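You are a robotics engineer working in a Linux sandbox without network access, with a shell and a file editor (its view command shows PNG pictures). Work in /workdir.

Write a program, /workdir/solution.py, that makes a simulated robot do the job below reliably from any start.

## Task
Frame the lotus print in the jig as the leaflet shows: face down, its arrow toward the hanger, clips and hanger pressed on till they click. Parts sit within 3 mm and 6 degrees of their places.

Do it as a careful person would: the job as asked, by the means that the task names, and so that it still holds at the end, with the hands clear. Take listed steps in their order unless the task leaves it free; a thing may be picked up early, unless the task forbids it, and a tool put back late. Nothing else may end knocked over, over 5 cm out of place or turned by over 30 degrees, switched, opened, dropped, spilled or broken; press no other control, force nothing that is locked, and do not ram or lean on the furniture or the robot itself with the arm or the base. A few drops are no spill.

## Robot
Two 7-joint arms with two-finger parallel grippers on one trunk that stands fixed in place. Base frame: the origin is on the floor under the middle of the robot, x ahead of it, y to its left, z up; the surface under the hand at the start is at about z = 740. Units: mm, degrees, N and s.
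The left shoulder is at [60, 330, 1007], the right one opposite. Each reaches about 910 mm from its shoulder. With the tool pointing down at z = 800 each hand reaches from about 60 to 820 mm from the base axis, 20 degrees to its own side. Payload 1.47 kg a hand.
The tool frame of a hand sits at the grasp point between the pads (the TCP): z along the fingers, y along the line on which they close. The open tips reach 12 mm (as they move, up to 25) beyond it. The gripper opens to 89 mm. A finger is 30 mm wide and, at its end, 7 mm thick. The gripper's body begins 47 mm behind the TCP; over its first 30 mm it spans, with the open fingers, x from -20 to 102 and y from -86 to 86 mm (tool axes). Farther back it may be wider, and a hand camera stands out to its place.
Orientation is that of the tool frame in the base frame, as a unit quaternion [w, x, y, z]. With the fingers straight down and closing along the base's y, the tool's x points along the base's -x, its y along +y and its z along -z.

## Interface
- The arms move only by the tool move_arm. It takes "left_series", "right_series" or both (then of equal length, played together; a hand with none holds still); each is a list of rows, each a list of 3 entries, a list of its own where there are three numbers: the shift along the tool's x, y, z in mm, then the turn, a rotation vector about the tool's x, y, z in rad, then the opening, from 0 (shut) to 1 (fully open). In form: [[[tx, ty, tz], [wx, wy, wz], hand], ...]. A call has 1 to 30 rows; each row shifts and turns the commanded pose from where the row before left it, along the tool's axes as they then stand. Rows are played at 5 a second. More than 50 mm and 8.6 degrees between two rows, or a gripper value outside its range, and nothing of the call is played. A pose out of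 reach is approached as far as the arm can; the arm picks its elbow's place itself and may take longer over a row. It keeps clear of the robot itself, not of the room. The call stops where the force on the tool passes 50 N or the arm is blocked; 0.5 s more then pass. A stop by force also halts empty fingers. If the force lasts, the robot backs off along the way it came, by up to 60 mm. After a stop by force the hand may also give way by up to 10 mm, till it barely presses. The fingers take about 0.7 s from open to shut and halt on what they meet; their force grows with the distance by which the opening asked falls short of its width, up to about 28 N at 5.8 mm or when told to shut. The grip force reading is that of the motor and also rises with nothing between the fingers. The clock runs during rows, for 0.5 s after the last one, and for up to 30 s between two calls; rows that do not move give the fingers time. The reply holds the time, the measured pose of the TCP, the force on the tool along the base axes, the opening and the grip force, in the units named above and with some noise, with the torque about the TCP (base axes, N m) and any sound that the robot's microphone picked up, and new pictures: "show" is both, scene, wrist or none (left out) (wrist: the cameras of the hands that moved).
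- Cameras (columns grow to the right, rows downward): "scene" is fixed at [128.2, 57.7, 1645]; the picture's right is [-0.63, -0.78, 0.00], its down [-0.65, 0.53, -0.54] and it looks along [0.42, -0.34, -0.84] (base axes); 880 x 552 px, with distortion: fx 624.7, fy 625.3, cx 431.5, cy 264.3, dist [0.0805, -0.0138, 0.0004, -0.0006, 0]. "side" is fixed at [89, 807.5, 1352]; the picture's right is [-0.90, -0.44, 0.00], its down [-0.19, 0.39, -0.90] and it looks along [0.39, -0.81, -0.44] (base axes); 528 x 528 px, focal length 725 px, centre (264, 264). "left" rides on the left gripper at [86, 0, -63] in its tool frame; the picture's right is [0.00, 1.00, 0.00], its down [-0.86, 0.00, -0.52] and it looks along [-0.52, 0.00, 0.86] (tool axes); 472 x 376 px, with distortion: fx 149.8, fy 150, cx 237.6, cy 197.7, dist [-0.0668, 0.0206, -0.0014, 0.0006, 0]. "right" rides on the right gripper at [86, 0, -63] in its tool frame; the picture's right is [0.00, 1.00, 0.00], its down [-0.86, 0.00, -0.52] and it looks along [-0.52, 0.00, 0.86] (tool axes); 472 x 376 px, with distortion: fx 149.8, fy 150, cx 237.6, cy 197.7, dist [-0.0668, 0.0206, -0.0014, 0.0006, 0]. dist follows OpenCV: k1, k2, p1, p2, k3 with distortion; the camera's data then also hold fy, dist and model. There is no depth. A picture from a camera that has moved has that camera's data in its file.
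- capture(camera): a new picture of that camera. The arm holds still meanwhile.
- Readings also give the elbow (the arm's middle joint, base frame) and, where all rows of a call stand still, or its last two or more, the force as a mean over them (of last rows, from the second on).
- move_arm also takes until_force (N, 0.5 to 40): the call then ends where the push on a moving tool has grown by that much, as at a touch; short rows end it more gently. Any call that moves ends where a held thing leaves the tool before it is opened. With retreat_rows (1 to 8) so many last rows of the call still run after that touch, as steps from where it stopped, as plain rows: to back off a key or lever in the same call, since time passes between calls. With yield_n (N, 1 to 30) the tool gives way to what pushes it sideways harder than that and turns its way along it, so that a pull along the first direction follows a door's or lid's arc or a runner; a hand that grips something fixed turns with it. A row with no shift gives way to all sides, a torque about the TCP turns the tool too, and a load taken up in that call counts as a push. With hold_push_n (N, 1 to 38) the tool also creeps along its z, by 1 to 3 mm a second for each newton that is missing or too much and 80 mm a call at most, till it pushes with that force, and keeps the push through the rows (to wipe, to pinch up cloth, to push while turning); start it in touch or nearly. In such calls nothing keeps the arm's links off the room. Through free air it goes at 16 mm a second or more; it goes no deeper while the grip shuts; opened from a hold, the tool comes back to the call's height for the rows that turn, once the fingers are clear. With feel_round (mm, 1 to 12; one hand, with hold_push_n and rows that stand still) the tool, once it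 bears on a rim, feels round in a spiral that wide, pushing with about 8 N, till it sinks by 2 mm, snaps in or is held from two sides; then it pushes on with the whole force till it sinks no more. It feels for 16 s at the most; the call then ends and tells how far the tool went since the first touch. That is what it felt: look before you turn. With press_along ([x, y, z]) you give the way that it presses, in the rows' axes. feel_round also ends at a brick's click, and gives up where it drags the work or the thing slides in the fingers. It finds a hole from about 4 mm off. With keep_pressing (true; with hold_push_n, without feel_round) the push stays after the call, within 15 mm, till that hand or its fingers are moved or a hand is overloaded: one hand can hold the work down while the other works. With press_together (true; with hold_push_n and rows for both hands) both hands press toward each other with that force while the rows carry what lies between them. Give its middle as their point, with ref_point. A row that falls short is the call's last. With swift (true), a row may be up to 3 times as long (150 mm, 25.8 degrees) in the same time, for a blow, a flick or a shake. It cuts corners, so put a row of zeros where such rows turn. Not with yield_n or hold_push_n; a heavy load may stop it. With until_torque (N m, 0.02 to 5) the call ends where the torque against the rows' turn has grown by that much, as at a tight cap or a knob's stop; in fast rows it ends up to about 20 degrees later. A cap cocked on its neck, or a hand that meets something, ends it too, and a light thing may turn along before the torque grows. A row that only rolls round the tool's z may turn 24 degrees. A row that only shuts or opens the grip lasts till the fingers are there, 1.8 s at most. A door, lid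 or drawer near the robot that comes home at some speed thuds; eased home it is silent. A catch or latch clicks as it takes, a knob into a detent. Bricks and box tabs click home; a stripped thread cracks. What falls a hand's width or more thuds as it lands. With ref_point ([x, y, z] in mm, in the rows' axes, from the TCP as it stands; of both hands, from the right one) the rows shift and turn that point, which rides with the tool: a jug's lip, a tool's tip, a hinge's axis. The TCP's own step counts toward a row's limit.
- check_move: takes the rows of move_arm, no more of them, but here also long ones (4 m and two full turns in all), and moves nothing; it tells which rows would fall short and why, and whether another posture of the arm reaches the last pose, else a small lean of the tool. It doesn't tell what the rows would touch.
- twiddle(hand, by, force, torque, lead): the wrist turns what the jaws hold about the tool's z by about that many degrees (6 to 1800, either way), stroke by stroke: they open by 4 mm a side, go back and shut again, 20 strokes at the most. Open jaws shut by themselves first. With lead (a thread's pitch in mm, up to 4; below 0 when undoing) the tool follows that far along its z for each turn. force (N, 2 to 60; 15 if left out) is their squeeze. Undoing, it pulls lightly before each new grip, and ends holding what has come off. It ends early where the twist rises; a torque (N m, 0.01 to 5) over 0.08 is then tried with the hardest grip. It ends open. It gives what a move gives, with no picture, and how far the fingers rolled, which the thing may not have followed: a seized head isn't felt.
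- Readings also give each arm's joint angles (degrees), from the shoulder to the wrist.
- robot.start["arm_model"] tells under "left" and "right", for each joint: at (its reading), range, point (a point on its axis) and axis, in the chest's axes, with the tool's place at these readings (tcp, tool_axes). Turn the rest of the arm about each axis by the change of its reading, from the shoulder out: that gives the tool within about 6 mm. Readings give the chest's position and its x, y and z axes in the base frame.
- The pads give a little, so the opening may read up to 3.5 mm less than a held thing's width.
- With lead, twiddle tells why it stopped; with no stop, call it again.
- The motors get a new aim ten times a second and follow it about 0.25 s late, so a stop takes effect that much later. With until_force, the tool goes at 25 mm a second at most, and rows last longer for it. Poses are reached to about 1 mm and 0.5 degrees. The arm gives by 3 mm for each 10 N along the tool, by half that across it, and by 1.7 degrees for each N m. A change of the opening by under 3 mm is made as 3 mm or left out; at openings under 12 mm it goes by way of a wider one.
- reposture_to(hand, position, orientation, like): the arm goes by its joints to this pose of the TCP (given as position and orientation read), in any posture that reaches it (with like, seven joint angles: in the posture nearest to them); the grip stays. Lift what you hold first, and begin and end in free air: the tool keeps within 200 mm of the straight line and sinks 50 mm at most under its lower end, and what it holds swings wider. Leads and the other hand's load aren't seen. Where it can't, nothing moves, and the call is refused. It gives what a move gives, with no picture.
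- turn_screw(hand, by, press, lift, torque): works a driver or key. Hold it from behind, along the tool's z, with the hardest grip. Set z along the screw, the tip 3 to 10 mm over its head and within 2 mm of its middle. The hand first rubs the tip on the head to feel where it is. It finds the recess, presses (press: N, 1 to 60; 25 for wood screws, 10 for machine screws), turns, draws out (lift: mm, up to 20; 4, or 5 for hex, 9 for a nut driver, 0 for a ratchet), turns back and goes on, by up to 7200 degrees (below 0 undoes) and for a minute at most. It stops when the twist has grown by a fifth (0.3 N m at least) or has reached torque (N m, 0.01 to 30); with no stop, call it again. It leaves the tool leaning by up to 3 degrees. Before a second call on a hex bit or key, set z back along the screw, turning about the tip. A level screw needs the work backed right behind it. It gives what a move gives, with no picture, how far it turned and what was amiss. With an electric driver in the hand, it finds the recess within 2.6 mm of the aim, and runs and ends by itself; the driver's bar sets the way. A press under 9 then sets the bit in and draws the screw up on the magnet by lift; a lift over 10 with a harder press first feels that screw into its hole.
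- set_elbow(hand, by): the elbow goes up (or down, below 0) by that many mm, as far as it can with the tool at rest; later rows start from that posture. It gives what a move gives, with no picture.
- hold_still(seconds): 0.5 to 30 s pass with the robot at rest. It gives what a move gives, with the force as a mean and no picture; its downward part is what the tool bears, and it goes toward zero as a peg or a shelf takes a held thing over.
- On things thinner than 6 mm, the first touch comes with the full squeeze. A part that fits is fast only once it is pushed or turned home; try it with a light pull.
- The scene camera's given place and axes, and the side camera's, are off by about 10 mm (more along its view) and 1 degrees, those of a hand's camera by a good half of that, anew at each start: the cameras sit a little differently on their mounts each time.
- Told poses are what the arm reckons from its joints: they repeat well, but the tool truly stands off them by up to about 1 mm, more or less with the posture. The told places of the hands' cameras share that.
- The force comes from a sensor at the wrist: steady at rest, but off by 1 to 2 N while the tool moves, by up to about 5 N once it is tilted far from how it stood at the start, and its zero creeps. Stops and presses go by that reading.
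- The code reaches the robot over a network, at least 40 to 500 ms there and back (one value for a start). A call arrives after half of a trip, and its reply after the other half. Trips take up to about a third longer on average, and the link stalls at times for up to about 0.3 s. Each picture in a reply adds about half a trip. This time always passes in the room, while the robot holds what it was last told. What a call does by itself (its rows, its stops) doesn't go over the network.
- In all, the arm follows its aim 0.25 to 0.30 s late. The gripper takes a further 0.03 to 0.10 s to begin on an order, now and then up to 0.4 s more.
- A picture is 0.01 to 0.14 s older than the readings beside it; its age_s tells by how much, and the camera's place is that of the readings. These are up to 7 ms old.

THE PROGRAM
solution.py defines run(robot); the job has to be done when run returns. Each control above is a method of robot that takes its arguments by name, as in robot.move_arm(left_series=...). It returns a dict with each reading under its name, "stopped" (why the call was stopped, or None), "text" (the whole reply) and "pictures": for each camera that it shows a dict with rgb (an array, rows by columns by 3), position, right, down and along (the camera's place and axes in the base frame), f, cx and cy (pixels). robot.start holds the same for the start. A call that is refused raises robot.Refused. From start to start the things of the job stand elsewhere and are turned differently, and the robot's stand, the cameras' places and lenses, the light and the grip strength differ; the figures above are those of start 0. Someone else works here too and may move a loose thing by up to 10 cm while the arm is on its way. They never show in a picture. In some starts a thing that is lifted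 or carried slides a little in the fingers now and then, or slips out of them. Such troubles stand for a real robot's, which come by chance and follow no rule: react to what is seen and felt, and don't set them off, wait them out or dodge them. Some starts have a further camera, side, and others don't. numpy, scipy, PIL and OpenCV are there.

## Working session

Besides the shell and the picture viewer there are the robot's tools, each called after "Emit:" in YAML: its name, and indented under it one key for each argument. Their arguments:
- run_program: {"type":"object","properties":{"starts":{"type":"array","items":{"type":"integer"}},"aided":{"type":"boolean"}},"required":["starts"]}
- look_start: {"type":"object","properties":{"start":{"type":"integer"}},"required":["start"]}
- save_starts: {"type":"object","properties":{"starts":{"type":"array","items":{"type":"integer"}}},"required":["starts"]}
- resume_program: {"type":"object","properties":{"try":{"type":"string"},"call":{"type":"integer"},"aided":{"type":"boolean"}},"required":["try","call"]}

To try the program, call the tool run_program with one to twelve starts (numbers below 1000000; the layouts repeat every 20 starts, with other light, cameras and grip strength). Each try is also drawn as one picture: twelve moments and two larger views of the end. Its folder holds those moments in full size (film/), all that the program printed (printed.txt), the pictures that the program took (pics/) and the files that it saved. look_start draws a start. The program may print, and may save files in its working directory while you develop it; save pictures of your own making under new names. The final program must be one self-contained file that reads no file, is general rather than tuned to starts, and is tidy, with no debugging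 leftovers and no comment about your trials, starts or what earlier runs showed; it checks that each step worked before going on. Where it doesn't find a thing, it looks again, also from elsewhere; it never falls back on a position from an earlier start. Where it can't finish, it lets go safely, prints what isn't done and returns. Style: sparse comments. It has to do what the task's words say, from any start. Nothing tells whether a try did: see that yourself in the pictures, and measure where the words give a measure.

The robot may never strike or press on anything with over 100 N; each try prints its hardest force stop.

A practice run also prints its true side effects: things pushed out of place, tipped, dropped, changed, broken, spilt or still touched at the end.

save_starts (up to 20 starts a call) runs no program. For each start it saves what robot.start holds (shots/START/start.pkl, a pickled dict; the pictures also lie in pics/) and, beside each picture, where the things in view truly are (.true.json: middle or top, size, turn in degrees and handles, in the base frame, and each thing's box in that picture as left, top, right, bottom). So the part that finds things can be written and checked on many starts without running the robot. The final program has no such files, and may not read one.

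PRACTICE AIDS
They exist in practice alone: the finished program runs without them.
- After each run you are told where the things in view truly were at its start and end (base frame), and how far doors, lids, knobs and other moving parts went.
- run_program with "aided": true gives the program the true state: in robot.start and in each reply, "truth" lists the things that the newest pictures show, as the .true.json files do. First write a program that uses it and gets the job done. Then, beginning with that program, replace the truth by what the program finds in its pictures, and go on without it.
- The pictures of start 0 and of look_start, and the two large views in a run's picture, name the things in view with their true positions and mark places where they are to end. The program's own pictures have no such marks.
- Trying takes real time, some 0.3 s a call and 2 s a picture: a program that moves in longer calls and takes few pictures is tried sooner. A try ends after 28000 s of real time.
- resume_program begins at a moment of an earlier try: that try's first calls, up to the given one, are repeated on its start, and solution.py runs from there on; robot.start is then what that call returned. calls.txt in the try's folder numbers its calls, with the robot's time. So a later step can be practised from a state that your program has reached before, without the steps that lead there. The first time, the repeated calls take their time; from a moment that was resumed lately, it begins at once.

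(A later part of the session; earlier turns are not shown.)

```bash
cd /workdir && cat src/p3_arm.py
```

```text
def wire_points(prisms, spacing):
    body = Body(prisms)
    a, b = body.corners[body.edges.T]
    return np.concatenate([np.linspace(p, q, int(np.linalg.norm(q - p) / spacing) + 2) for p, q in zip(a, b)])


WIRES = {kind: wire_points(body.prisms, 3) for kind, body in PARTS.items()}


@functools.lru_cache(64)
def finger_points(width):
    y, z = width / 2, tip_reach(width)
    blade = [(x, y + out, z - up) for out, up in ((0, 0), (3.5, 0), (7, 0), (0, 8), (7, 8), (0, 20), (7, 20)) for x in np.linspace(-15.5, 15.5, 9)]
    rib = [(x, y + 14, z - up) for up in (12, 24) for x in (-7.5, 0, 7.5)]
    return np.concatenate(both_sides([np.array(blade + rib)]))


HOUSING = wire_points([box(-21, 21, -46, 46, -78, -47), box(-38, 38, -48, 48, -150, -76), box(68, 104, -18, 18, -85, -46),
                       box(38, 70, -8, 8, -150, -90), prism(disc(0, 0, 62, 8), -380, -150)], 11)


@functools.lru_cache(64)
def housing_points(width):
    y, z = width / 2, tip_reach(width)
    links = [(y + 14, z - 32), (y + 18, z - 40), (y + 26, z - 47), (y + 34, z - 54), (y + 42, z - 62), (y + 42, z - 75)]
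    return np.r_[HOUSING, [(x, side * y, z) for y, z in links for side in (1, -1) for x in (-18, -6, 6, 18)]]


class Relief:
    """Height map of a scene, for checking how far things stay above it."""
    CORNER, SIZE = np.array([100.0, -1100.0]), (900, 1600)

    def __init__(self, scene, table):
        self.maps = {0: np.full(self.SIZE, table, np.float32)}
        prisms = [apply(T, V) for body, T in scene for V in body.prisms]
        for V in sorted(prisms, key=lambda V: V[:, 2].max()):
            hull = cv2.convexHull((V[:, :2] - self.CORNER)[:, ::-1].round().astype(np.int32))
            cv2.fillConvexPoly(self.maps[0], hull, float(max(V[:, 2].max(), table)))

    def height(self, points, margin=0):
        if margin not in self.maps:
            self.maps[margin] = cv2.dilate(self.maps[0], cv2.getStructuringElement(cv2.MORPH_ELLIPSE, (2 * margin + 1,) * 2))
        i, j = np.moveaxis((np.asarray(points)[..., :2] - self.CORNER + 0.5).astype(int), -1, 0)
        return self.maps[margin][i.clip(0, self.SIZE[0] - 1), j.clip(0, self.SIZE[1] - 1)]

    def gap(self, poses, points, margin):
        """For each pose, the least height of its points over whatever lies within a margin of them."""
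        poses = np.asarray(poses)
        placed = points @ np.swapaxes(poses[..., :3, :3], -1, -2) + poses[..., None, :3, 3]
        return (placed[..., 2] - self.height(placed, margin)).min(-1)

    def hand_gap(self, poses, width, margin=8, load=None):
        points = np.r_[finger_points(width), housing_points(width)]
        return self.gap(poses, points if load is None else np.r_[points, load], margin)


def heading(T):
    return bearing(T[:3, 3] - SHOULDER)


def yaw_and_lean(T):
    """Splits a tool pose into a yaw and a tilt (a rotation vector in tool axes)."""
    axis = np.cross(-Z, T[:3, 2])
    lean = axis / max(np.linalg.norm(axis), 1e-9) * (180 - tilt_of(T))
    upright = turn(-lean) @ T
    return bearing(-upright[:, 0]), lean @ upright[:3, :3]


def forearm(T):
    """About how the forearm points, in tool axes, with the elbow up."""
    wrist = apply(T, -330 * Z) - SHOULDER
    slope = np.radians(np.clip(8 + 0.016 * np.hypot(*wrist[:2]) + 0.165 * wrist[2], 10, 100))
    return (np.sin(slope) * unit(wrist * (1, 1, 0)) - np.cos(slope) * Z) @ T[:3, :3]


def wrist_turn(T):
    """About what the last joint reads at this pose; it ends near 175 either way."""
    return -bearing(forearm(T))


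def strain(T):
    """0 for a pose that is easy for the arm, 1 at the end of its reach or where its wrist is wound up or straight."""
    wrist, bend = apply(T, -330 * Z) - SHOULDER, np.degrees(np.arccos(forearm(T)[2]))
    return max(0, (abs(wrist_turn(T)) - 130) / 32, (np.linalg.norm(wrist) - 660) / 65, (330 - np.hypot(*wrist[:2])) / 100, (26 - bend) / 14)


def reading_pose(reply, side):
    w, x, y, z = reply[side + "_orientation"]
    T = shift(*reply[side + "_position"])
    T[:3, :3] = Rotation.from_quat([x, y, z, w]).as_matrix()
    return T


def rows_for(start, poses, opening):
    steps = [inv(a) @ b for a, b in zip([start] + poses[:-1], poses)]
    return [[D[:3, 3].tolist(), np.radians(rotvec_of(D)).tolist(), opening] for D in steps]


def line(start, end, step=45.0, degrees=8.0):
    D = inv(start) @ end
    n = int(max(np.linalg.norm(D[:3, 3]) / step, np.linalg.norm(rotvec_of(D)) / degrees)) + 1
    return [start @ shift(*D[:3, 3] * k / n) @ turn(rotvec_of(D) * k / n) for k in range(1, n + 1)]


class Arm:
    """The right arm. Every move is reckoned from the measured pose."""

    def __init__(self, robot):
        self.robot, self.asked, self.held, self.clicked = robot, WIDE, None, False
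        self.lens = {"told": MOUNT.copy(), "mount": MOUNT, "gain": np.ones(3, np.float32)}
        self.read(robot.start)

    def read(self, reply):
        self.reply, self.pose = reply, reading_pose(reply, "right")
        self.width, self.force = reply["right_grip_width"], np.array(reply["right_ft_force"])
        self.clicked |= "click" in reply.get("text", "")
        if self.held and ("left the tool" in str(reply["stopped"]) or self.width < max(self.held.grip - 4.5, self.held.grip / 3)):
            thing, self.held = self.held, None
            thing.T = self.pose @ thing.in_hand
            raise Lost(thing, "slipped out of the fingers")

    def call(self, control, **arguments):
        try:
            self.read(getattr(self.robot, control)(**arguments))
        except self.robot.Refused as refusal:
            raise Trouble(f"{control} was refused: {refusal}") from None

    def play(self, poses, settle=0, look=False, **options):
        """Plays poses as rows. Gives a view if asked to look, else whether a force stopped the call."""
        poses = list(poses) or [self.pose]
        rows = rows_for(self.pose, poses + poses[-1:] * settle, float(np.clip(self.asked / WIDE, 0, 1)))
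        for i in range(0, len(rows), 30):
            show = {"show": "wrist"} if look and i + 30 >= len(rows) else {}
            self.call("move_arm", right_series=rows[i:i + 30], **show, **options)
            if self.reply["stopped"]:
                break
        if look:
            shown = self.reply.get("pictures") or {}
            return View(shown["right"], self.pose, self.width, self.lens) if "right" in shown else self.look()
        return bool(self.reply["stopped"])

    def load(self):
        return apply(self.held.in_hand, wire_points(self.held.body.prisms, 12)) if self.held else None

    def look(self):
        return View(self.robot.capture(camera="right")["pictures"]["right"], self.pose, self.width, self.lens)

    def move(self, T, step=45.0, settle=1, **options):
        return self.play(line(self.pose, T, step), settle, **options)

    def rise(self, height, step=45.0, **options):
        return self.move(shift(z=height) @ self.pose, step, **options)

    def jaws(self, width, **options):
        self.asked = width
        return self.play([], 1, **options)

    def touch(self, T, force=2.0, step=1.5):
        """Goes slowly toward T till the push has grown by the force; tells whether it did."""
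        step = max(step, np.linalg.norm((T - self.pose)[:3, 3]) / 28)
        return self.play(line(self.pose, T, step), 1, until_force=force)

    def press(self, force, rows=4, **options):
        """Pushes straight down with a force."""
        return self.play([], rows - 1, hold_push_n=force, press_along=(-self.pose[2, :3]).tolist(), **options)

    def route(self, T, height, pace):
        """Poses up to a height, across and down to T. The wrist turns the way that it can go, and far only while upright."""
        (yaw0, lean0), (yaw1, lean1) = yaw_and_lean(self.pose), yaw_and_lean(T)
        yaw0 += 360 * round((180 + heading(self.pose) - self.reply["right_joint angles"][6] - yaw0) / 360)
        yaw1 += 360 * round((180 + heading(T) - wrist_turn(T) - yaw1) / 360)
        a, b = np.r_[self.pose[:2, 3], max(self.pose[2, 3], height), yaw0, lean0], np.r_[T[:2, 3], max(T[2, 3], height), yaw1, lean1]
        upright = [np.r_[c[:4], 0, 0, 0] for c in (a, b) if np.linalg.norm(c[4:]) > 20 and abs(yaw1 - yaw0) > 25]
        stops = [a]
        for c in upright + [b]:
            n = int(max(np.linalg.norm((c - stops[-1])[:3]) / 90, np.linalg.norm((c - stops[-1])[3:]) / 18) / pace) + 1
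            stops += list(np.linspace(stops[-1], c, n + 1)[1:])
        across = [hand(c[:3], c[3]) @ turn(c[4:]) for c in stops]
        up = line(self.pose, across[0], 45 * pace) if a[2] > self.pose[2, 3] else []
        return up, across[1:], (line(across[-1], T, 45 * pace) if b[2] > T[2, 3] else [])

    def raise_elbow(self):
        reach = unit(apply(self.pose, -330 * Z) - SHOULDER)
        elbow = np.array(self.reply["right_elbow"]) - SHOULDER
        if abs(unit(elbow - elbow @ reach * reach) @ unit(np.cross(Z, reach))) > 0.5:
            self.call("set_elbow", hand="right", by=250)

    def unwind(self):
        """Brings the arm back to its usual posture, high over the table."""
        self.rise(max(1080 - self.pose[2, 3], 0), 20)
        self.move(shift(*(np.array([450, -280, 1080]) - self.pose[:3, 3])) @ self.pose, 25)
        self.call("reposture_to", hand="right", position=[450, -280, 1080], orientation=[0, 1, 0, 0], like=[0, -15, 0, 115, 0, 80, 5])

    def travel(self, T, relief, width=None, settle=2, **options):
        """Goes to T at the lowest height that keeps the hand and its load clear."""
        widths, load = {self.width, self.width if width is None else width}, self.load()
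        for again in False, True:
            if again or self.reply["right_joint angles"][5] < 0:
                self.unwind()
            elif relief.hand_gap(self.pose, self.width, 3, load) > 4:
                self.raise_elbow()
            for height in np.arange(min(self.pose[2, 3], T[2, 3]), 1200, 12):
                up, across, down = self.route(T, height, 0.42 if self.held else 1.0)
                dense = [U for a, b in zip(([self.pose] + up)[-1:] + across, across) for U in line(a, b, 12)]
                if all(relief.hand_gap(dense, w, 8, load).min() > 7 for w in widths):
                    break
            else:
                raise Trouble("there is no free way for the hand")
            if width is not None and up and abs(width - self.asked) > 3:
                self.play(up)
                up = []
            self.asked = self.asked if width is None else width
            result = self.play(up + up[-1:] + across + (across[-1:] + down if down else []), settle, swift=not self.held, **options)
            if np.linalg.norm((self.pose - T)[:3, 3]) < 8 and np.linalg.norm(rotvec_of(inv(T) @ self.pose)) < 4:
                return result
        raise Trouble("the arm does not get where it should")

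    def take(self, thing, grip):
        """Comes down on a thing from close above and shuts the fingers on it."""
        if self.touch(grip.tool, 4, 3) and np.linalg.norm((self.pose - grip.tool)[:3, 3]) > 2:
            raise Trouble(f"something is in the way of the {thing.kind}")
        self.jaws(0)
        off = (inv(self.pose) @ grip.tool)[:3, 3]
        log('take', thing.kind, grip.width, self.width, off, self.force)  #dbg
        if not max(grip.width - 4.2, grip.width / 3) < self.width < grip.width + 2:
            self.jaws(grip.opening)
            raise Trouble(f"the fingers missed the {thing.kind}")
        self.held, thing.grip, thing.in_hand = thing, grip.width, shift(off[0], 0, off[2]) @ grip.in_hand

    def release(self, play=6.0, **options):
        thing, self.held = self.held, None
        thing.T = self.pose @ thing.in_hand
        return self.jaws(thing.grip + play, **options)

    def park_left(self):
        """Takes the left hand out of the way, above everything on the table."""
        start = reading_pose(self.reply, "left")
        up = shift(z=max(1050 - start[2, 3], 0)) @ start
        aside = shift(400 - up[0, 3], 480 - up[1, 3]) @ up
        self.call("move_arm", left_series=rows_for(start, line(start, up) + line(up, aside), 1.0)[:30])


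def viewpoint(target, yaw, height, back=0.0, pitch=0.0):
    """Tool pose that has the camera a height over the target, and back from it on the camera's side."""
    T = hand((0, 0, 0), yaw, pitch)
    return shift(*(np.asarray(target) + apply(turn(Z * yaw), (-back, 0, height)) - (T @ MOUNT)[:3, 3])) @ T
```

```bash
cd /workdir && cat src/p4_find.py src/p5_grasp.py
```

```text
def ramp(value, low, high):
    return np.clip((value - low) / (high - low), 0, 1)


def top_view(views, colour_test, points, scene=(), unseen=0.0):
    return pooled([view.sample(colour_test(*chroma(view.image)), points, scene) for view in views], unseen)


def rough_mount(views):
    """Shift of the camera on its mount, from where the dark open fingers stand in the pictures."""
    lightest = np.log(np.max([view.rgb.max(2) for view in views], 0) + 10.0).astype(np.float32)
    view, T = views[0], inv(MOUNT)
    points, uv, normals = view.outline(view.pads, T, [(view.knuckles, T)], 6)
    across = np.arange(-20, 21, 1.6)
    shifts = np.array(list(itertools.product(across, across, np.arange(-32, 33, 1.6))))
    uv = view.pixels(apply(T, points) - shifts[:, None]).astype(np.float32)
    outer, inner = (cv2.remap(lightest, *(uv + s * normals.astype(np.float32)).transpose(2, 0, 1), cv2.INTER_LINEAR,
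                              borderMode=cv2.BORDER_REPLICATE) for s in (2.5, -2.5))
    return shifts[np.minimum(outer - inner, 0.6).mean(1).argmax()]


def rough_jig(views):
    points = grid(shift(z=TABLE + JIG_FLOOR / 2), (220, 860), (-620, 140), 2.5)
    a = pooled([view.sample(chroma(view.image)[0], points) for view in views], np.nan)
    layer = np.nan_to_num(ramp(-a, *-np.nanpercentile(a, (35, 5))), nan=0.3)
    outline = np.array(rect(-136.9, 136.9, -111.5, 111.5))
    best = match_outline(layer, points, outline, range(-30, 31, 3))[0][1]
    score, T = match_outline(layer, points, outline, yaw_of(best) + np.arange(-2, 2.1))[0]
    return T @ shift(z=JIG_FLOOR / 2) if score > 0.55 else None


def nearby(T, reach):
    """A pose, then others round it, as starts for a fit."""
    return [T] + [T @ shift(*(reach * np.array(d))) for d in ((1, 1), (-1, -1), (1, -1), (-1, 1), (2, 0), (-2, 0), (0, 2), (0, -2))]


def fit_camera_and_jig(views):
    """Finds the camera's mount, its colour gain and the jig together; returns the jig, or None."""
    lens, offset = views[0].lens, rough_mount([view for view in views if view.width > WIDE - 4])
    lens["told"][:3, 3] = np.mean([(inv(view.reading) @ view.told)[:3, 3] for view in views], 0)
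    lens["mount"] = MOUNT @ shift(*offset)
    rough = rough_jig(views)

    def model(x, view):
        C = inv(nudge(MOUNT, x))
        T = C @ inv(view.tool) @ nudge(jig, x[6:])
        return [(JIG_BASE, T), (JIG_BLOCKS, T), (view.pads, C), (view.knuckles, C)]

    for jig in nearby(rough, 2.5) if rough is not None else ():
        x = np.r_[offset, np.zeros(9)]
        for radii, spacing in ((6, 5, 4), 8), ((3, 2, 1.5, 1.2), 4):
            x, share, _ = fit(views, model, [8, 8, 12, 1, 1, 1, 5, 5, 3, 0.02, 0.02, 2], (), radii, spacing, x, passive=1)
        log('calibrate', x, share)  #dbg
        if min(share[0], share[2]) > 0.75:
            lens["mount"], jig = nudge(MOUNT, x), nudge(jig, x[6:])
            table = grid(jig @ shift(z=-JIG_FLOOR), (150, 185), (-110, 110), 4)
            colour = np.nanmedian([view.sample(view.rgb, table) for view in views], axis=(0, 1, 2))
            lens["gain"] = (np.array([130, 150, 153]) / colour).astype(np.float32)
            return jig
    return None


def fit_jig(views, jig, scene=(), radii=(5, 3, 2, 1.5, 1.2)):
    return fit_pose(views, [JIG_BASE, JIG_BLOCKS], jig, [4, 4, 0.3, 0.02, 0.02, 2], scene, radii=radii, spacing=4)


def is_bar(a, b, light):
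    return ramp(a, 0.15, 0.3) * ramp(b, 0.1, 0.25)


def bar_outline(half):
    return np.array([(-half, 0), (half, 0), (half - 31, 31), (31 - half, 31)]) - (0, 15)


def fit_bar(views, body, T, scene=(), radii=(5, 3, 2, 1.5, 1.2)):
    return fit_pose(views, [body], T, [5, 5, 1, 1, 0.3, 3], scene, radii=radii, spacing=3)


def find_bars(views, jig, halves):
    """The loose bars beside the jig, as (half length, pose), of those that are wanted."""
    points = grid(shift(*jig[:2, 3], jig[2, 3] - JIG_FLOOR + BOARD_HEIGHT + 10), (-290, 330), (40, 620), 2)
    layer = top_view(views, is_bar, points)
    layer[JIG_BASE.distance(jig @ shift(z=-6), points * (1, 1, 0) + Z * (jig[2, 3] - 12)) < 4] = 0
    found, halves = [], list(halves)
    for _ in range(len(halves) + 2):
        if not halves:
            break
        best = match_outline(layer, points, bar_outline(SHORT), range(-40, 41, 4))[0][1]
        band = (abs(apply(inv(best), points)[..., :2]) < (170, 26)).all(-1)
        tries = []
        for half in set(halves):
            guess = match_outline(layer * band, points, bar_outline(half), yaw_of(best) + np.arange(-3, 3.1))[0][1]
            for flip in 0, 180:
                T, share, _ = fit_bar(views, BARS[half], guess @ flat(0, 0, -10, flip) @ shift(y=-15), [(BARS[h], U) for h, U in found])
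                tries.append((share, half, T))
        share, half, T = max(tries, key=lambda item: item[0] + 0.06 * (item[1] == LONG))
        layer[(abs(apply(inv(T), points)[..., :2] - (0, 16)) < (half + 8, 21)).all(-1)] = 0
        log('bar', half, P(T), np.round([t[0] for t in tries], 2))  #dbg
        if share > 0.75:
            found.append((half, T))
            halves.remove(half)
    return found


def pin_contrast(views, T):
    """How much the middle of a short bar stands out from its grain."""
    points = grid(T @ shift(0, PIN_INSET, BAR_HEIGHT + 3.5), (-14, 14.5), (-2.5, 3), 1)
    contrast = []
    for view in views:
        patch = view.sample(view.image, points)
        contrast.append(np.linalg.norm(patch - np.median(patch, 0), axis=2)[11:18].max())
    return np.nansum(contrast) / max(np.isfinite(contrast).sum(), 1)


def rack_scene(rack, sheets):
    return [(PLATE, rack), (RAILS, rack)] + [(SHEETS[name], sheet_pose(rack, name)) for name in sheets]


def sheet_pose(rack, name):
    return rack @ shift(SHEET_X, SLOTS[name])


def fit_rack(views, rack, sheets, scene=(), radii=(7, 5, 3, 2, 1.5, 1.2)):
    opaque = [name for name in sheets if name != "pane"]

    def model(x, view):
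        T = view.seen(nudge(rack, x))
        return [(PLATE, T)] + [(SHEETS[name], sheet_pose(T, name) @ turn(X * lean)) for name, lean in zip(opaque, x[6:])]

    x, share, tried = fit(views, model, [6, 6, 0.5, 0.02, 0.02, 3] + [1.5] * len(opaque), scene, radii, 4)
    return nudge(rack, x), share @ tried / max(tried.sum(), 1), tried.sum()


def find_rack(views, jig, sheets):
    points = grid(shift(*jig[:2, 3], jig[2, 3] - JIG_FLOOR + PLATE_HEIGHT), (-330, 360), (-600, -40), 3)
    layers = [view.sample(ramp(chroma(view.image)[0], -0.09, -0.03), points) for view in views]
    layer = np.nan_to_num(np.fmin.reduce(layers), nan=0.3)
    layer[JIG_BASE.distance(jig, points) < 2] = 0
    outline = np.array(rect(-159, 159, -124, 124))
    best = match_outline(layer, points, outline, range(-30, 31, 3), 15)[0][1]
    for start in nearby(best, 6):
        rack, share, _ = fit_rack(views, start, sheets)
        log('rack', P(start), P(rack), share)  #dbg
        if share > 0.6:
            return rack
    return None


def is_clip(a, b, light):
    darker = cv2.morphologyEx(light, cv2.MORPH_BLACKHAT, np.ones((31, 31)))
    return ramp(darker, 0.12, 0.4) * ramp(-light, -4.75, -4.35) * ramp(a, -0.15, -0.1) * ramp(-a - b, -0.5, -0.25)


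LOOKS = {"key": lambda a, b, light: ramp(a - 0.6 * np.maximum(b, 0), 0.15, 0.45), "clip": is_clip,
         "hanger": lambda a, b, light: ramp(b - 0.6 * a, 0.3, 0.6) * ramp(b - 1.8 * a, -0.05, 0.1)}


def part_middle(kind):
    return np.array([{"key": 0.0, "clip": 5.0, "hanger": 8.0}[kind], 0.0, 0.0])


def spot_parts(views, kind, points, scene):
    """Places on the ground points where the views agree on this kind's colour, as (strength, point), best first."""
    layers = []
    for view in views:
        weight = np.linalg.norm(points - view.camera[:3, 3], axis=-1) ** -1.5 * 200 ** 1.5
        layers.append((view.sample(LOOKS[kind](*chroma(view.image)), points, scene), weight))
    total = sum(np.nan_to_num(layer) * weight for layer, weight in layers)
    layer = (total / (0.15 + sum(np.isfinite(layer) * weight for layer, weight in layers))).astype(np.float32)
    step = np.linalg.norm(points[1, 0, :2] - points[0, 0, :2])
    layer = cv2.GaussianBlur(layer, (0, 0), 3 / step) - 0.6 * cv2.GaussianBlur(layer, (0, 0), 12 / step)
    found = []
    while len(found) < 8 and layer.max() > 0.15:
        at = np.unravel_index(layer.argmax(), layer.shape)
        found.append((float(layer[at]), points[at]))
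        layer[np.linalg.norm((points - points[at])[..., :2], axis=-1) < (13 if kind == "key" else 19)] = 0
    return found


def attitudes(kind):
    """The ways in which a small part may lie, as (rotation, how unusual that is)."""
    if kind == "key":
        level = [(0, 0), (90, 0), (0, 90)]
        tipped = [(30, 0), (60, 0)] + [(roll, 25) for roll in range(0, 180, 30)] + [(roll, 55) for roll in range(0, 180, 45)]
    else:
        level = [(0, 0), (180, 0), (90, 0), (-90, 0)]
        tipped = [(0, 22), (0, -22), (180, 35), (180, -25), (0, -75), (0, 75)]
        tipped += [(side * roll, pitch) for side in (1, -1) for roll, pitch in ((90, 28), (90, -28), (45, 0), (135, 0))]
    return [(turn(Z * yaw) @ turn(Y * pitch) @ turn(X * roll), odd)
            for odd, ways in ((0, level), (1, tipped)) for roll, pitch in ways
            for yaw in range(0, 180 if kind == "key" and not odd else 360, 20 if odd else 12)]


class Patch:
    """The piece of a picture round a point, as evidence per pixel for a small part of one kind."""

    def __init__(self, view, kind, point, scene):
        self.view, self.body = view, PARTS[kind]
        distance = np.linalg.norm(point - view.camera[:3, 3])
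        self.size = int(np.ptp(view.project(point + 26 * np.r_[np.eye(3), -np.eye(3)]), axis=0).max()) + 1
        self.slack = self.size // 4
        self.corner = view.project(point).round() - self.size // 2
        uv = self.corner + np.stack(np.meshgrid(*[np.arange(-self.slack, self.size + self.slack)] * 2), -1)
        a, b, light = chroma(view.image)
        feature = {"key": a, "clip": -light, "hanger": b}[kind]
        slope = np.array(np.gradient(feature))
        slope /= np.sqrt((slope ** 2).sum(0) + 0.05 ** 2)
        layer = 2 * LOOKS[kind](a, b, light) - 1 - 3 * (np.gradient(slope[0], axis=0) + np.gradient(slope[1], axis=1))
        layer = cv2.remap(np.where(view.blind(2), 0, layer).astype(np.float32), *uv.astype(np.float32).transpose(2, 0, 1), cv2.INTER_NEAREST)
        rays = view.rays(uv[::2, ::2])
        hidden = np.min([body.depth(view.seen(T), rays) for body, T in scene] + [np.full(len(rays), np.inf)], 0) < distance - 10
        hidden = cv2.resize(hidden.reshape(len(uv[::2]), -1).astype(np.uint8), layer.shape, interpolation=cv2.INTER_NEAREST)
        self.layer = layer * (cv2.dilate(hidden, np.ones((3, 3))) == 0)
        self.to_camera = inv(view.camera)

    def silhouette(self, T):
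        mask = np.zeros((3 * self.size,) * 2, np.uint8)
        uv = (((self.view.pixels(apply(self.to_camera @ T, self.body.corners)) - self.corner) * 3 + 1) * 8).astype(np.int32)
        for corners in np.split(uv, np.cumsum([len(V) for V in self.body.prisms])[:-1]):
            cv2.fillConvexPoly(mask, cv2.convexHull(corners), 255, shift=3)
        return cv2.resize(mask, (self.size,) * 2, interpolation=cv2.INTER_AREA).astype(np.float32) / 255

    def evidence(self, T):
        """Evidence for pose T, and the most that its size allows."""
        mask = self.silhouette(T)
        return np.array([(mask * self.layer[self.slack:-self.slack, self.slack:-self.slack]).sum(), mask.sum()])


def find_part(views, kind, point, scene, ground):
    """Pose of a small part near a point, and how sure that is (about 1 and up for a real one)."""
    views = [view for view in views if view.shows(point, scene)]
    views = sorted(views, key=lambda view: np.linalg.norm(view.camera[:3, 3] - point))[:4]
    patches = [Patch(view, kind, point, scene) for view in views]
    if not patches:
        return None, 0.0
    across = np.arange(-11, 11.1)
    shifts = np.array(list(itertools.product(across, across, (-4.5, -1.5, 1.5, 4.5)))).reshape(len(across), -1, 3)
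    moved = [(view.project(point + shifts) - view.project(point) + patch.slack).astype(np.float32) for view, patch in zip(views, patches)]
    tries = []
    for R, odd in attitudes(kind):
        T = shift(*point) @ R @ shift(*-part_middle(kind))
        score = sum(cv2.remap(cv2.matchTemplate(patch.layer, patch.silhouette(T), cv2.TM_CCORR), uv[..., 0], uv[..., 1], cv2.INTER_LINEAR)
                    for patch, uv in zip(patches, moved))
        tries.append((score.max() * (1 - 0.01 * odd), odd, shift(*shifts.reshape(-1, 3)[score.argmax()]) @ T))
    tries.sort(key=lambda item: -item[0])
    results = []
    for _, odd, T in [item for item in tries if item[1]][:5] + [item for item in tries if not item[1]][:4]:
        for spread in (10, 10), (0.01, 8 if kind != "key" and abs(T[2, 2]) < 0.5 else 0.01):
            U = fit_lying(views, kind, T, scene, spread)
            evidence, area = np.array([patch.evidence(U) for patch in patches]).T
            points = apply(U, WIRES[kind])
            gap = min((points[:, 2] - ground.height(points, 1)).min(), 8)
            usual = not odd and spread[0] < 1
            results.append((evidence.sum() * (1 + 0.03 * usual - 0.03 * np.clip(gap - 1.5, 0, 6)), evidence / (area + 1), U))
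            if odd:
                break
    _, sure, T = max(results, key=lambda item: item[0])
    log('part', kind, P(T), sure)  #dbg
    return T, float(np.sort(sure)[len(sure) // 3])


def fit_lying(views, kind, T, scene, spread):
    """Edge fit of a small part that turns freely about the vertical, and by the spreads about its level axes."""
    level = flat(*T[:3, 3], yaw_of(T))

    def place(x):
        return nudge(level, x) @ inv(level) @ T

    x, _, _ = fit(views, lambda x, view: [(PARTS[kind], view.seen(place(x)))], [3, 3, 3, *spread, 12], scene, (3, 2, 1.5), 2)
    return place(x)


Grip = collections.namedtuple("Grip", "tool in_hand width opening direct")


class Thing:
    def __init__(self, kind, body, T):
        self.kind, self.body, self.T = kind, body, T
        self.grip = self.in_hand = None

    @property
    def middle(self):
        return apply(self.T, self.body.corners.mean(0))


def bar_grip(offset, side, pitch, depth):
    """Tool pose in a bar's axes that has the pads' lowest corner at an offset along it and a depth under its top."""
    T = hand((0, 0, 0), side, pitch)
    corner = apply(T, (-15 * np.sign(pitch), 0, tip_reach(BAR_WIDTH)))
    return shift(*(np.array([offset, BAR_WIDTH / 2, BAR_HEIGHT - depth]) - corner)) @ T


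def plan_bar_grip(bar, seat, relief):
    """The best grip with room for the hand both where the bar lies and at its seat."""
    half = bar.body.corners[:, 0].max()
    options = []
    for side, forward, pitch, depth in itertools.product((0, 180), np.arange(40 - half, half - 39, 12), (0, 10, -10, 20, -20), (9, 6.5)):
        G = bar_grip(forward * (1 if side else -1), side, pitch, depth)
        hard = max(strain(bar.T @ G), strain(shift(z=40) @ bar.T @ G), strain(seat @ G))
        if hard < 1:
            options.append((abs(forward - max(half - 95, 0)) / 30 + abs(pitch) / 8 + 4 * hard + 9 - depth, G))
    for _, G in sorted(options, key=lambda item: item[0]):
        if min(relief.hand_gap(bar.T @ G, BAR_WIDTH + 11, 2), relief.hand_gap(seat @ G, BAR_WIDTH + 6, 1)) > 0.7:
            return Grip(bar.T @ G, inv(G), BAR_WIDTH, BAR_WIDTH + 11, True)
    return None


def pinches(kind):
    """Ways to pinch a small part, in its axes: the closing line, the width and where the pads can bear."""
    square = np.array(list(itertools.product(np.linspace(-6, 6, 5), repeat=2)))
    if kind == "key":
        flanks = [(x, 0, z) for x in (-9, 9) for z in np.linspace(-6, 6, 5)]
        return [(X, 18, np.insert(square, 0, 0, 1)), (Y, 12, np.array(flanks)), (Z, 12, np.insert(square * (1.4, 0.7), 2, 0, 1))]
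    end, hub = PARTS[kind].corners[:, 0].max(), np.outer(np.linspace(-7, 7, 8), Z)
    return [(apply(turn(Z * angle), Y), 14, hub) for angle in range(0, 180, 15)] + [
        (Z, 14, np.c_[np.r_[disc(0, 0, 6.5, 12), disc(0, 0, 3, 6)], np.zeros(18)]),
        (X, end + 7, np.array([((end - 7) / 2, y, -6) for y in (-2, 0, 2)]))]


def pad_faces(width):
    x, z = np.meshgrid(np.linspace(-15.5, 15.5, 17), tip_reach(width) - np.arange(0, 20, 2.0))
    return np.concatenate([np.c_[x.ravel(), np.full(x.size, side * width / 2), z.ravel()] for side in (1, -1)])


def tipping(kind, in_hand):
    """The tool pitch at which to set a held part down, and its tilt from upright then."""
    pitches = np.arange(-20, 66, 2.5)
    up = in_hand[0, 2] * np.sin(np.radians(pitches)) - in_hand[2, 2] * np.cos(np.radians(pitches))
    tilts = np.degrees(np.arccos(np.clip(abs(up) if kind == "key" else up, -1, 1)))
    best = (tilts + 0.05 * abs(pitches)).argmin()
    return pitches[best], tilts[best]


def is_upright(part):
    return min(tilt_of(part.T), 180 - tilt_of(part.T) if part.kind == "key" else 180) < 8


def pinch_options(part, relief):
    """Yields (cost, tool pose, the part's pose in the hand, width, whether the pads hold it true)."""
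    for axis, width, patch in pinches(part.kind):
        across, patch = part.T[:3, :3] @ axis, apply(part.T, patch)
        for y, pitch in itertools.product((across, -across) if abs(across[2]) < 0.36 else (), (0, 12, -12, 24, -24, 36)):
            R = np.eye(4)
            R[:3, 0] = unit(np.cross(y, -Z))
            R[:3, 1:3] = np.c_[y, np.cross(R[:3, 0], y)]
            R = R @ turn(Y * pitch)
            local = apply(inv(R), patch)
            for roll in (0, 9, -9, 18, -18) if part.kind == "key" else (0,):
                middle = shift(*patch.mean(0))
                rolled = middle @ R @ turn(X * roll) @ inv(middle @ R)
                near = rolled @ middle @ R @ shift(z=-32)
                hard = strain(near)
                if hard >= 1 or relief.gap([near @ shift(x) for x in (-13, 0, 13)], housing_points(width), 0).max() < 0:
                    continue
                for slide, bite in itertools.product((0, 5, -5, 9, -9, 13, -13, 17, -17), (3, 4.5, 6, 8, 10, 12)):
                    x, tip = local[:, 0].mean() - slide, local[:, 2].min() + bite
                    inset = np.minimum(tip - local[:, 2], 15 - abs(local[:, 0] - x))
                    if inset.max() < 2.5 + abs(roll) / 6:
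                        continue
                    true = not (width == 12 and np.ptp(local[inset > 0.5][:, ::2], axis=0).max() < 13)
                    T = R @ shift(x, local[:, 1].mean(), tip - tip_reach(width))
                    cost = (abs(pitch) + abs(slide) + 4 * abs(roll)) / 12 + 3 * hard + 9 / inset.max()
                    yield cost + 2 * (width > 20) + 12 * abs(y[2]) + 2 * (not true), rolled @ T, inv(T) @ part.T, width, true


def plan_pinch(part, relief, can_seat=lambda in_hand: False):
    """The best grip of a small part: one that lets it be seated at once, else one that lets it be set down upright."""
    options = []
    for cost, T, in_hand, width, true in pinch_options(part, relief):
        pitch, tilt = tipping(part.kind, in_hand)
        down, corners = turn(Y * pitch)[2, :3], np.array([(x, 0, tip_reach(width)) for x in (-15, 15)])
        sticks_out = (apply(in_hand, part.body.corners) @ down).max() - (corners @ down).max()
        direct = bool(true and is_upright(part) and sticks_out > 4.5)
        detour = 10 + max(3 - sticks_out, 0) / 2 + (tilt / 10 if tilt < 33 else 12 + 10 * (tilt > 125))
        options += [(cost, T, in_hand, width, True)] * direct + [(cost + detour, T, in_hand, width, False)]
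    options.sort(key=lambda item: item[0])
    for slack, play in (1.5, 8), (1.0, 5):
        for cost, T, in_hand, width, direct in options:
            way = [T @ shift(z=-back) for back in (0, 12, 30)]
            if (relief.gap(T, finger_points(width + play), round(slack)) > slack and relief.gap(way, housing_points(width + play), 4).min() > 4
                    and part.body.distance(in_hand, pad_faces(width + 4)).min() > 1.7 and (not direct or can_seat(in_hand))):
                log('pinch', part.kind, cost, width, play, direct, np.round(yaw_and_lean(T)[0]), yaw_and_lean(T)[1], in_hand[:3, 3])  #dbg
                return Grip(T, in_hand, width, width + play, direct)
    return None
```

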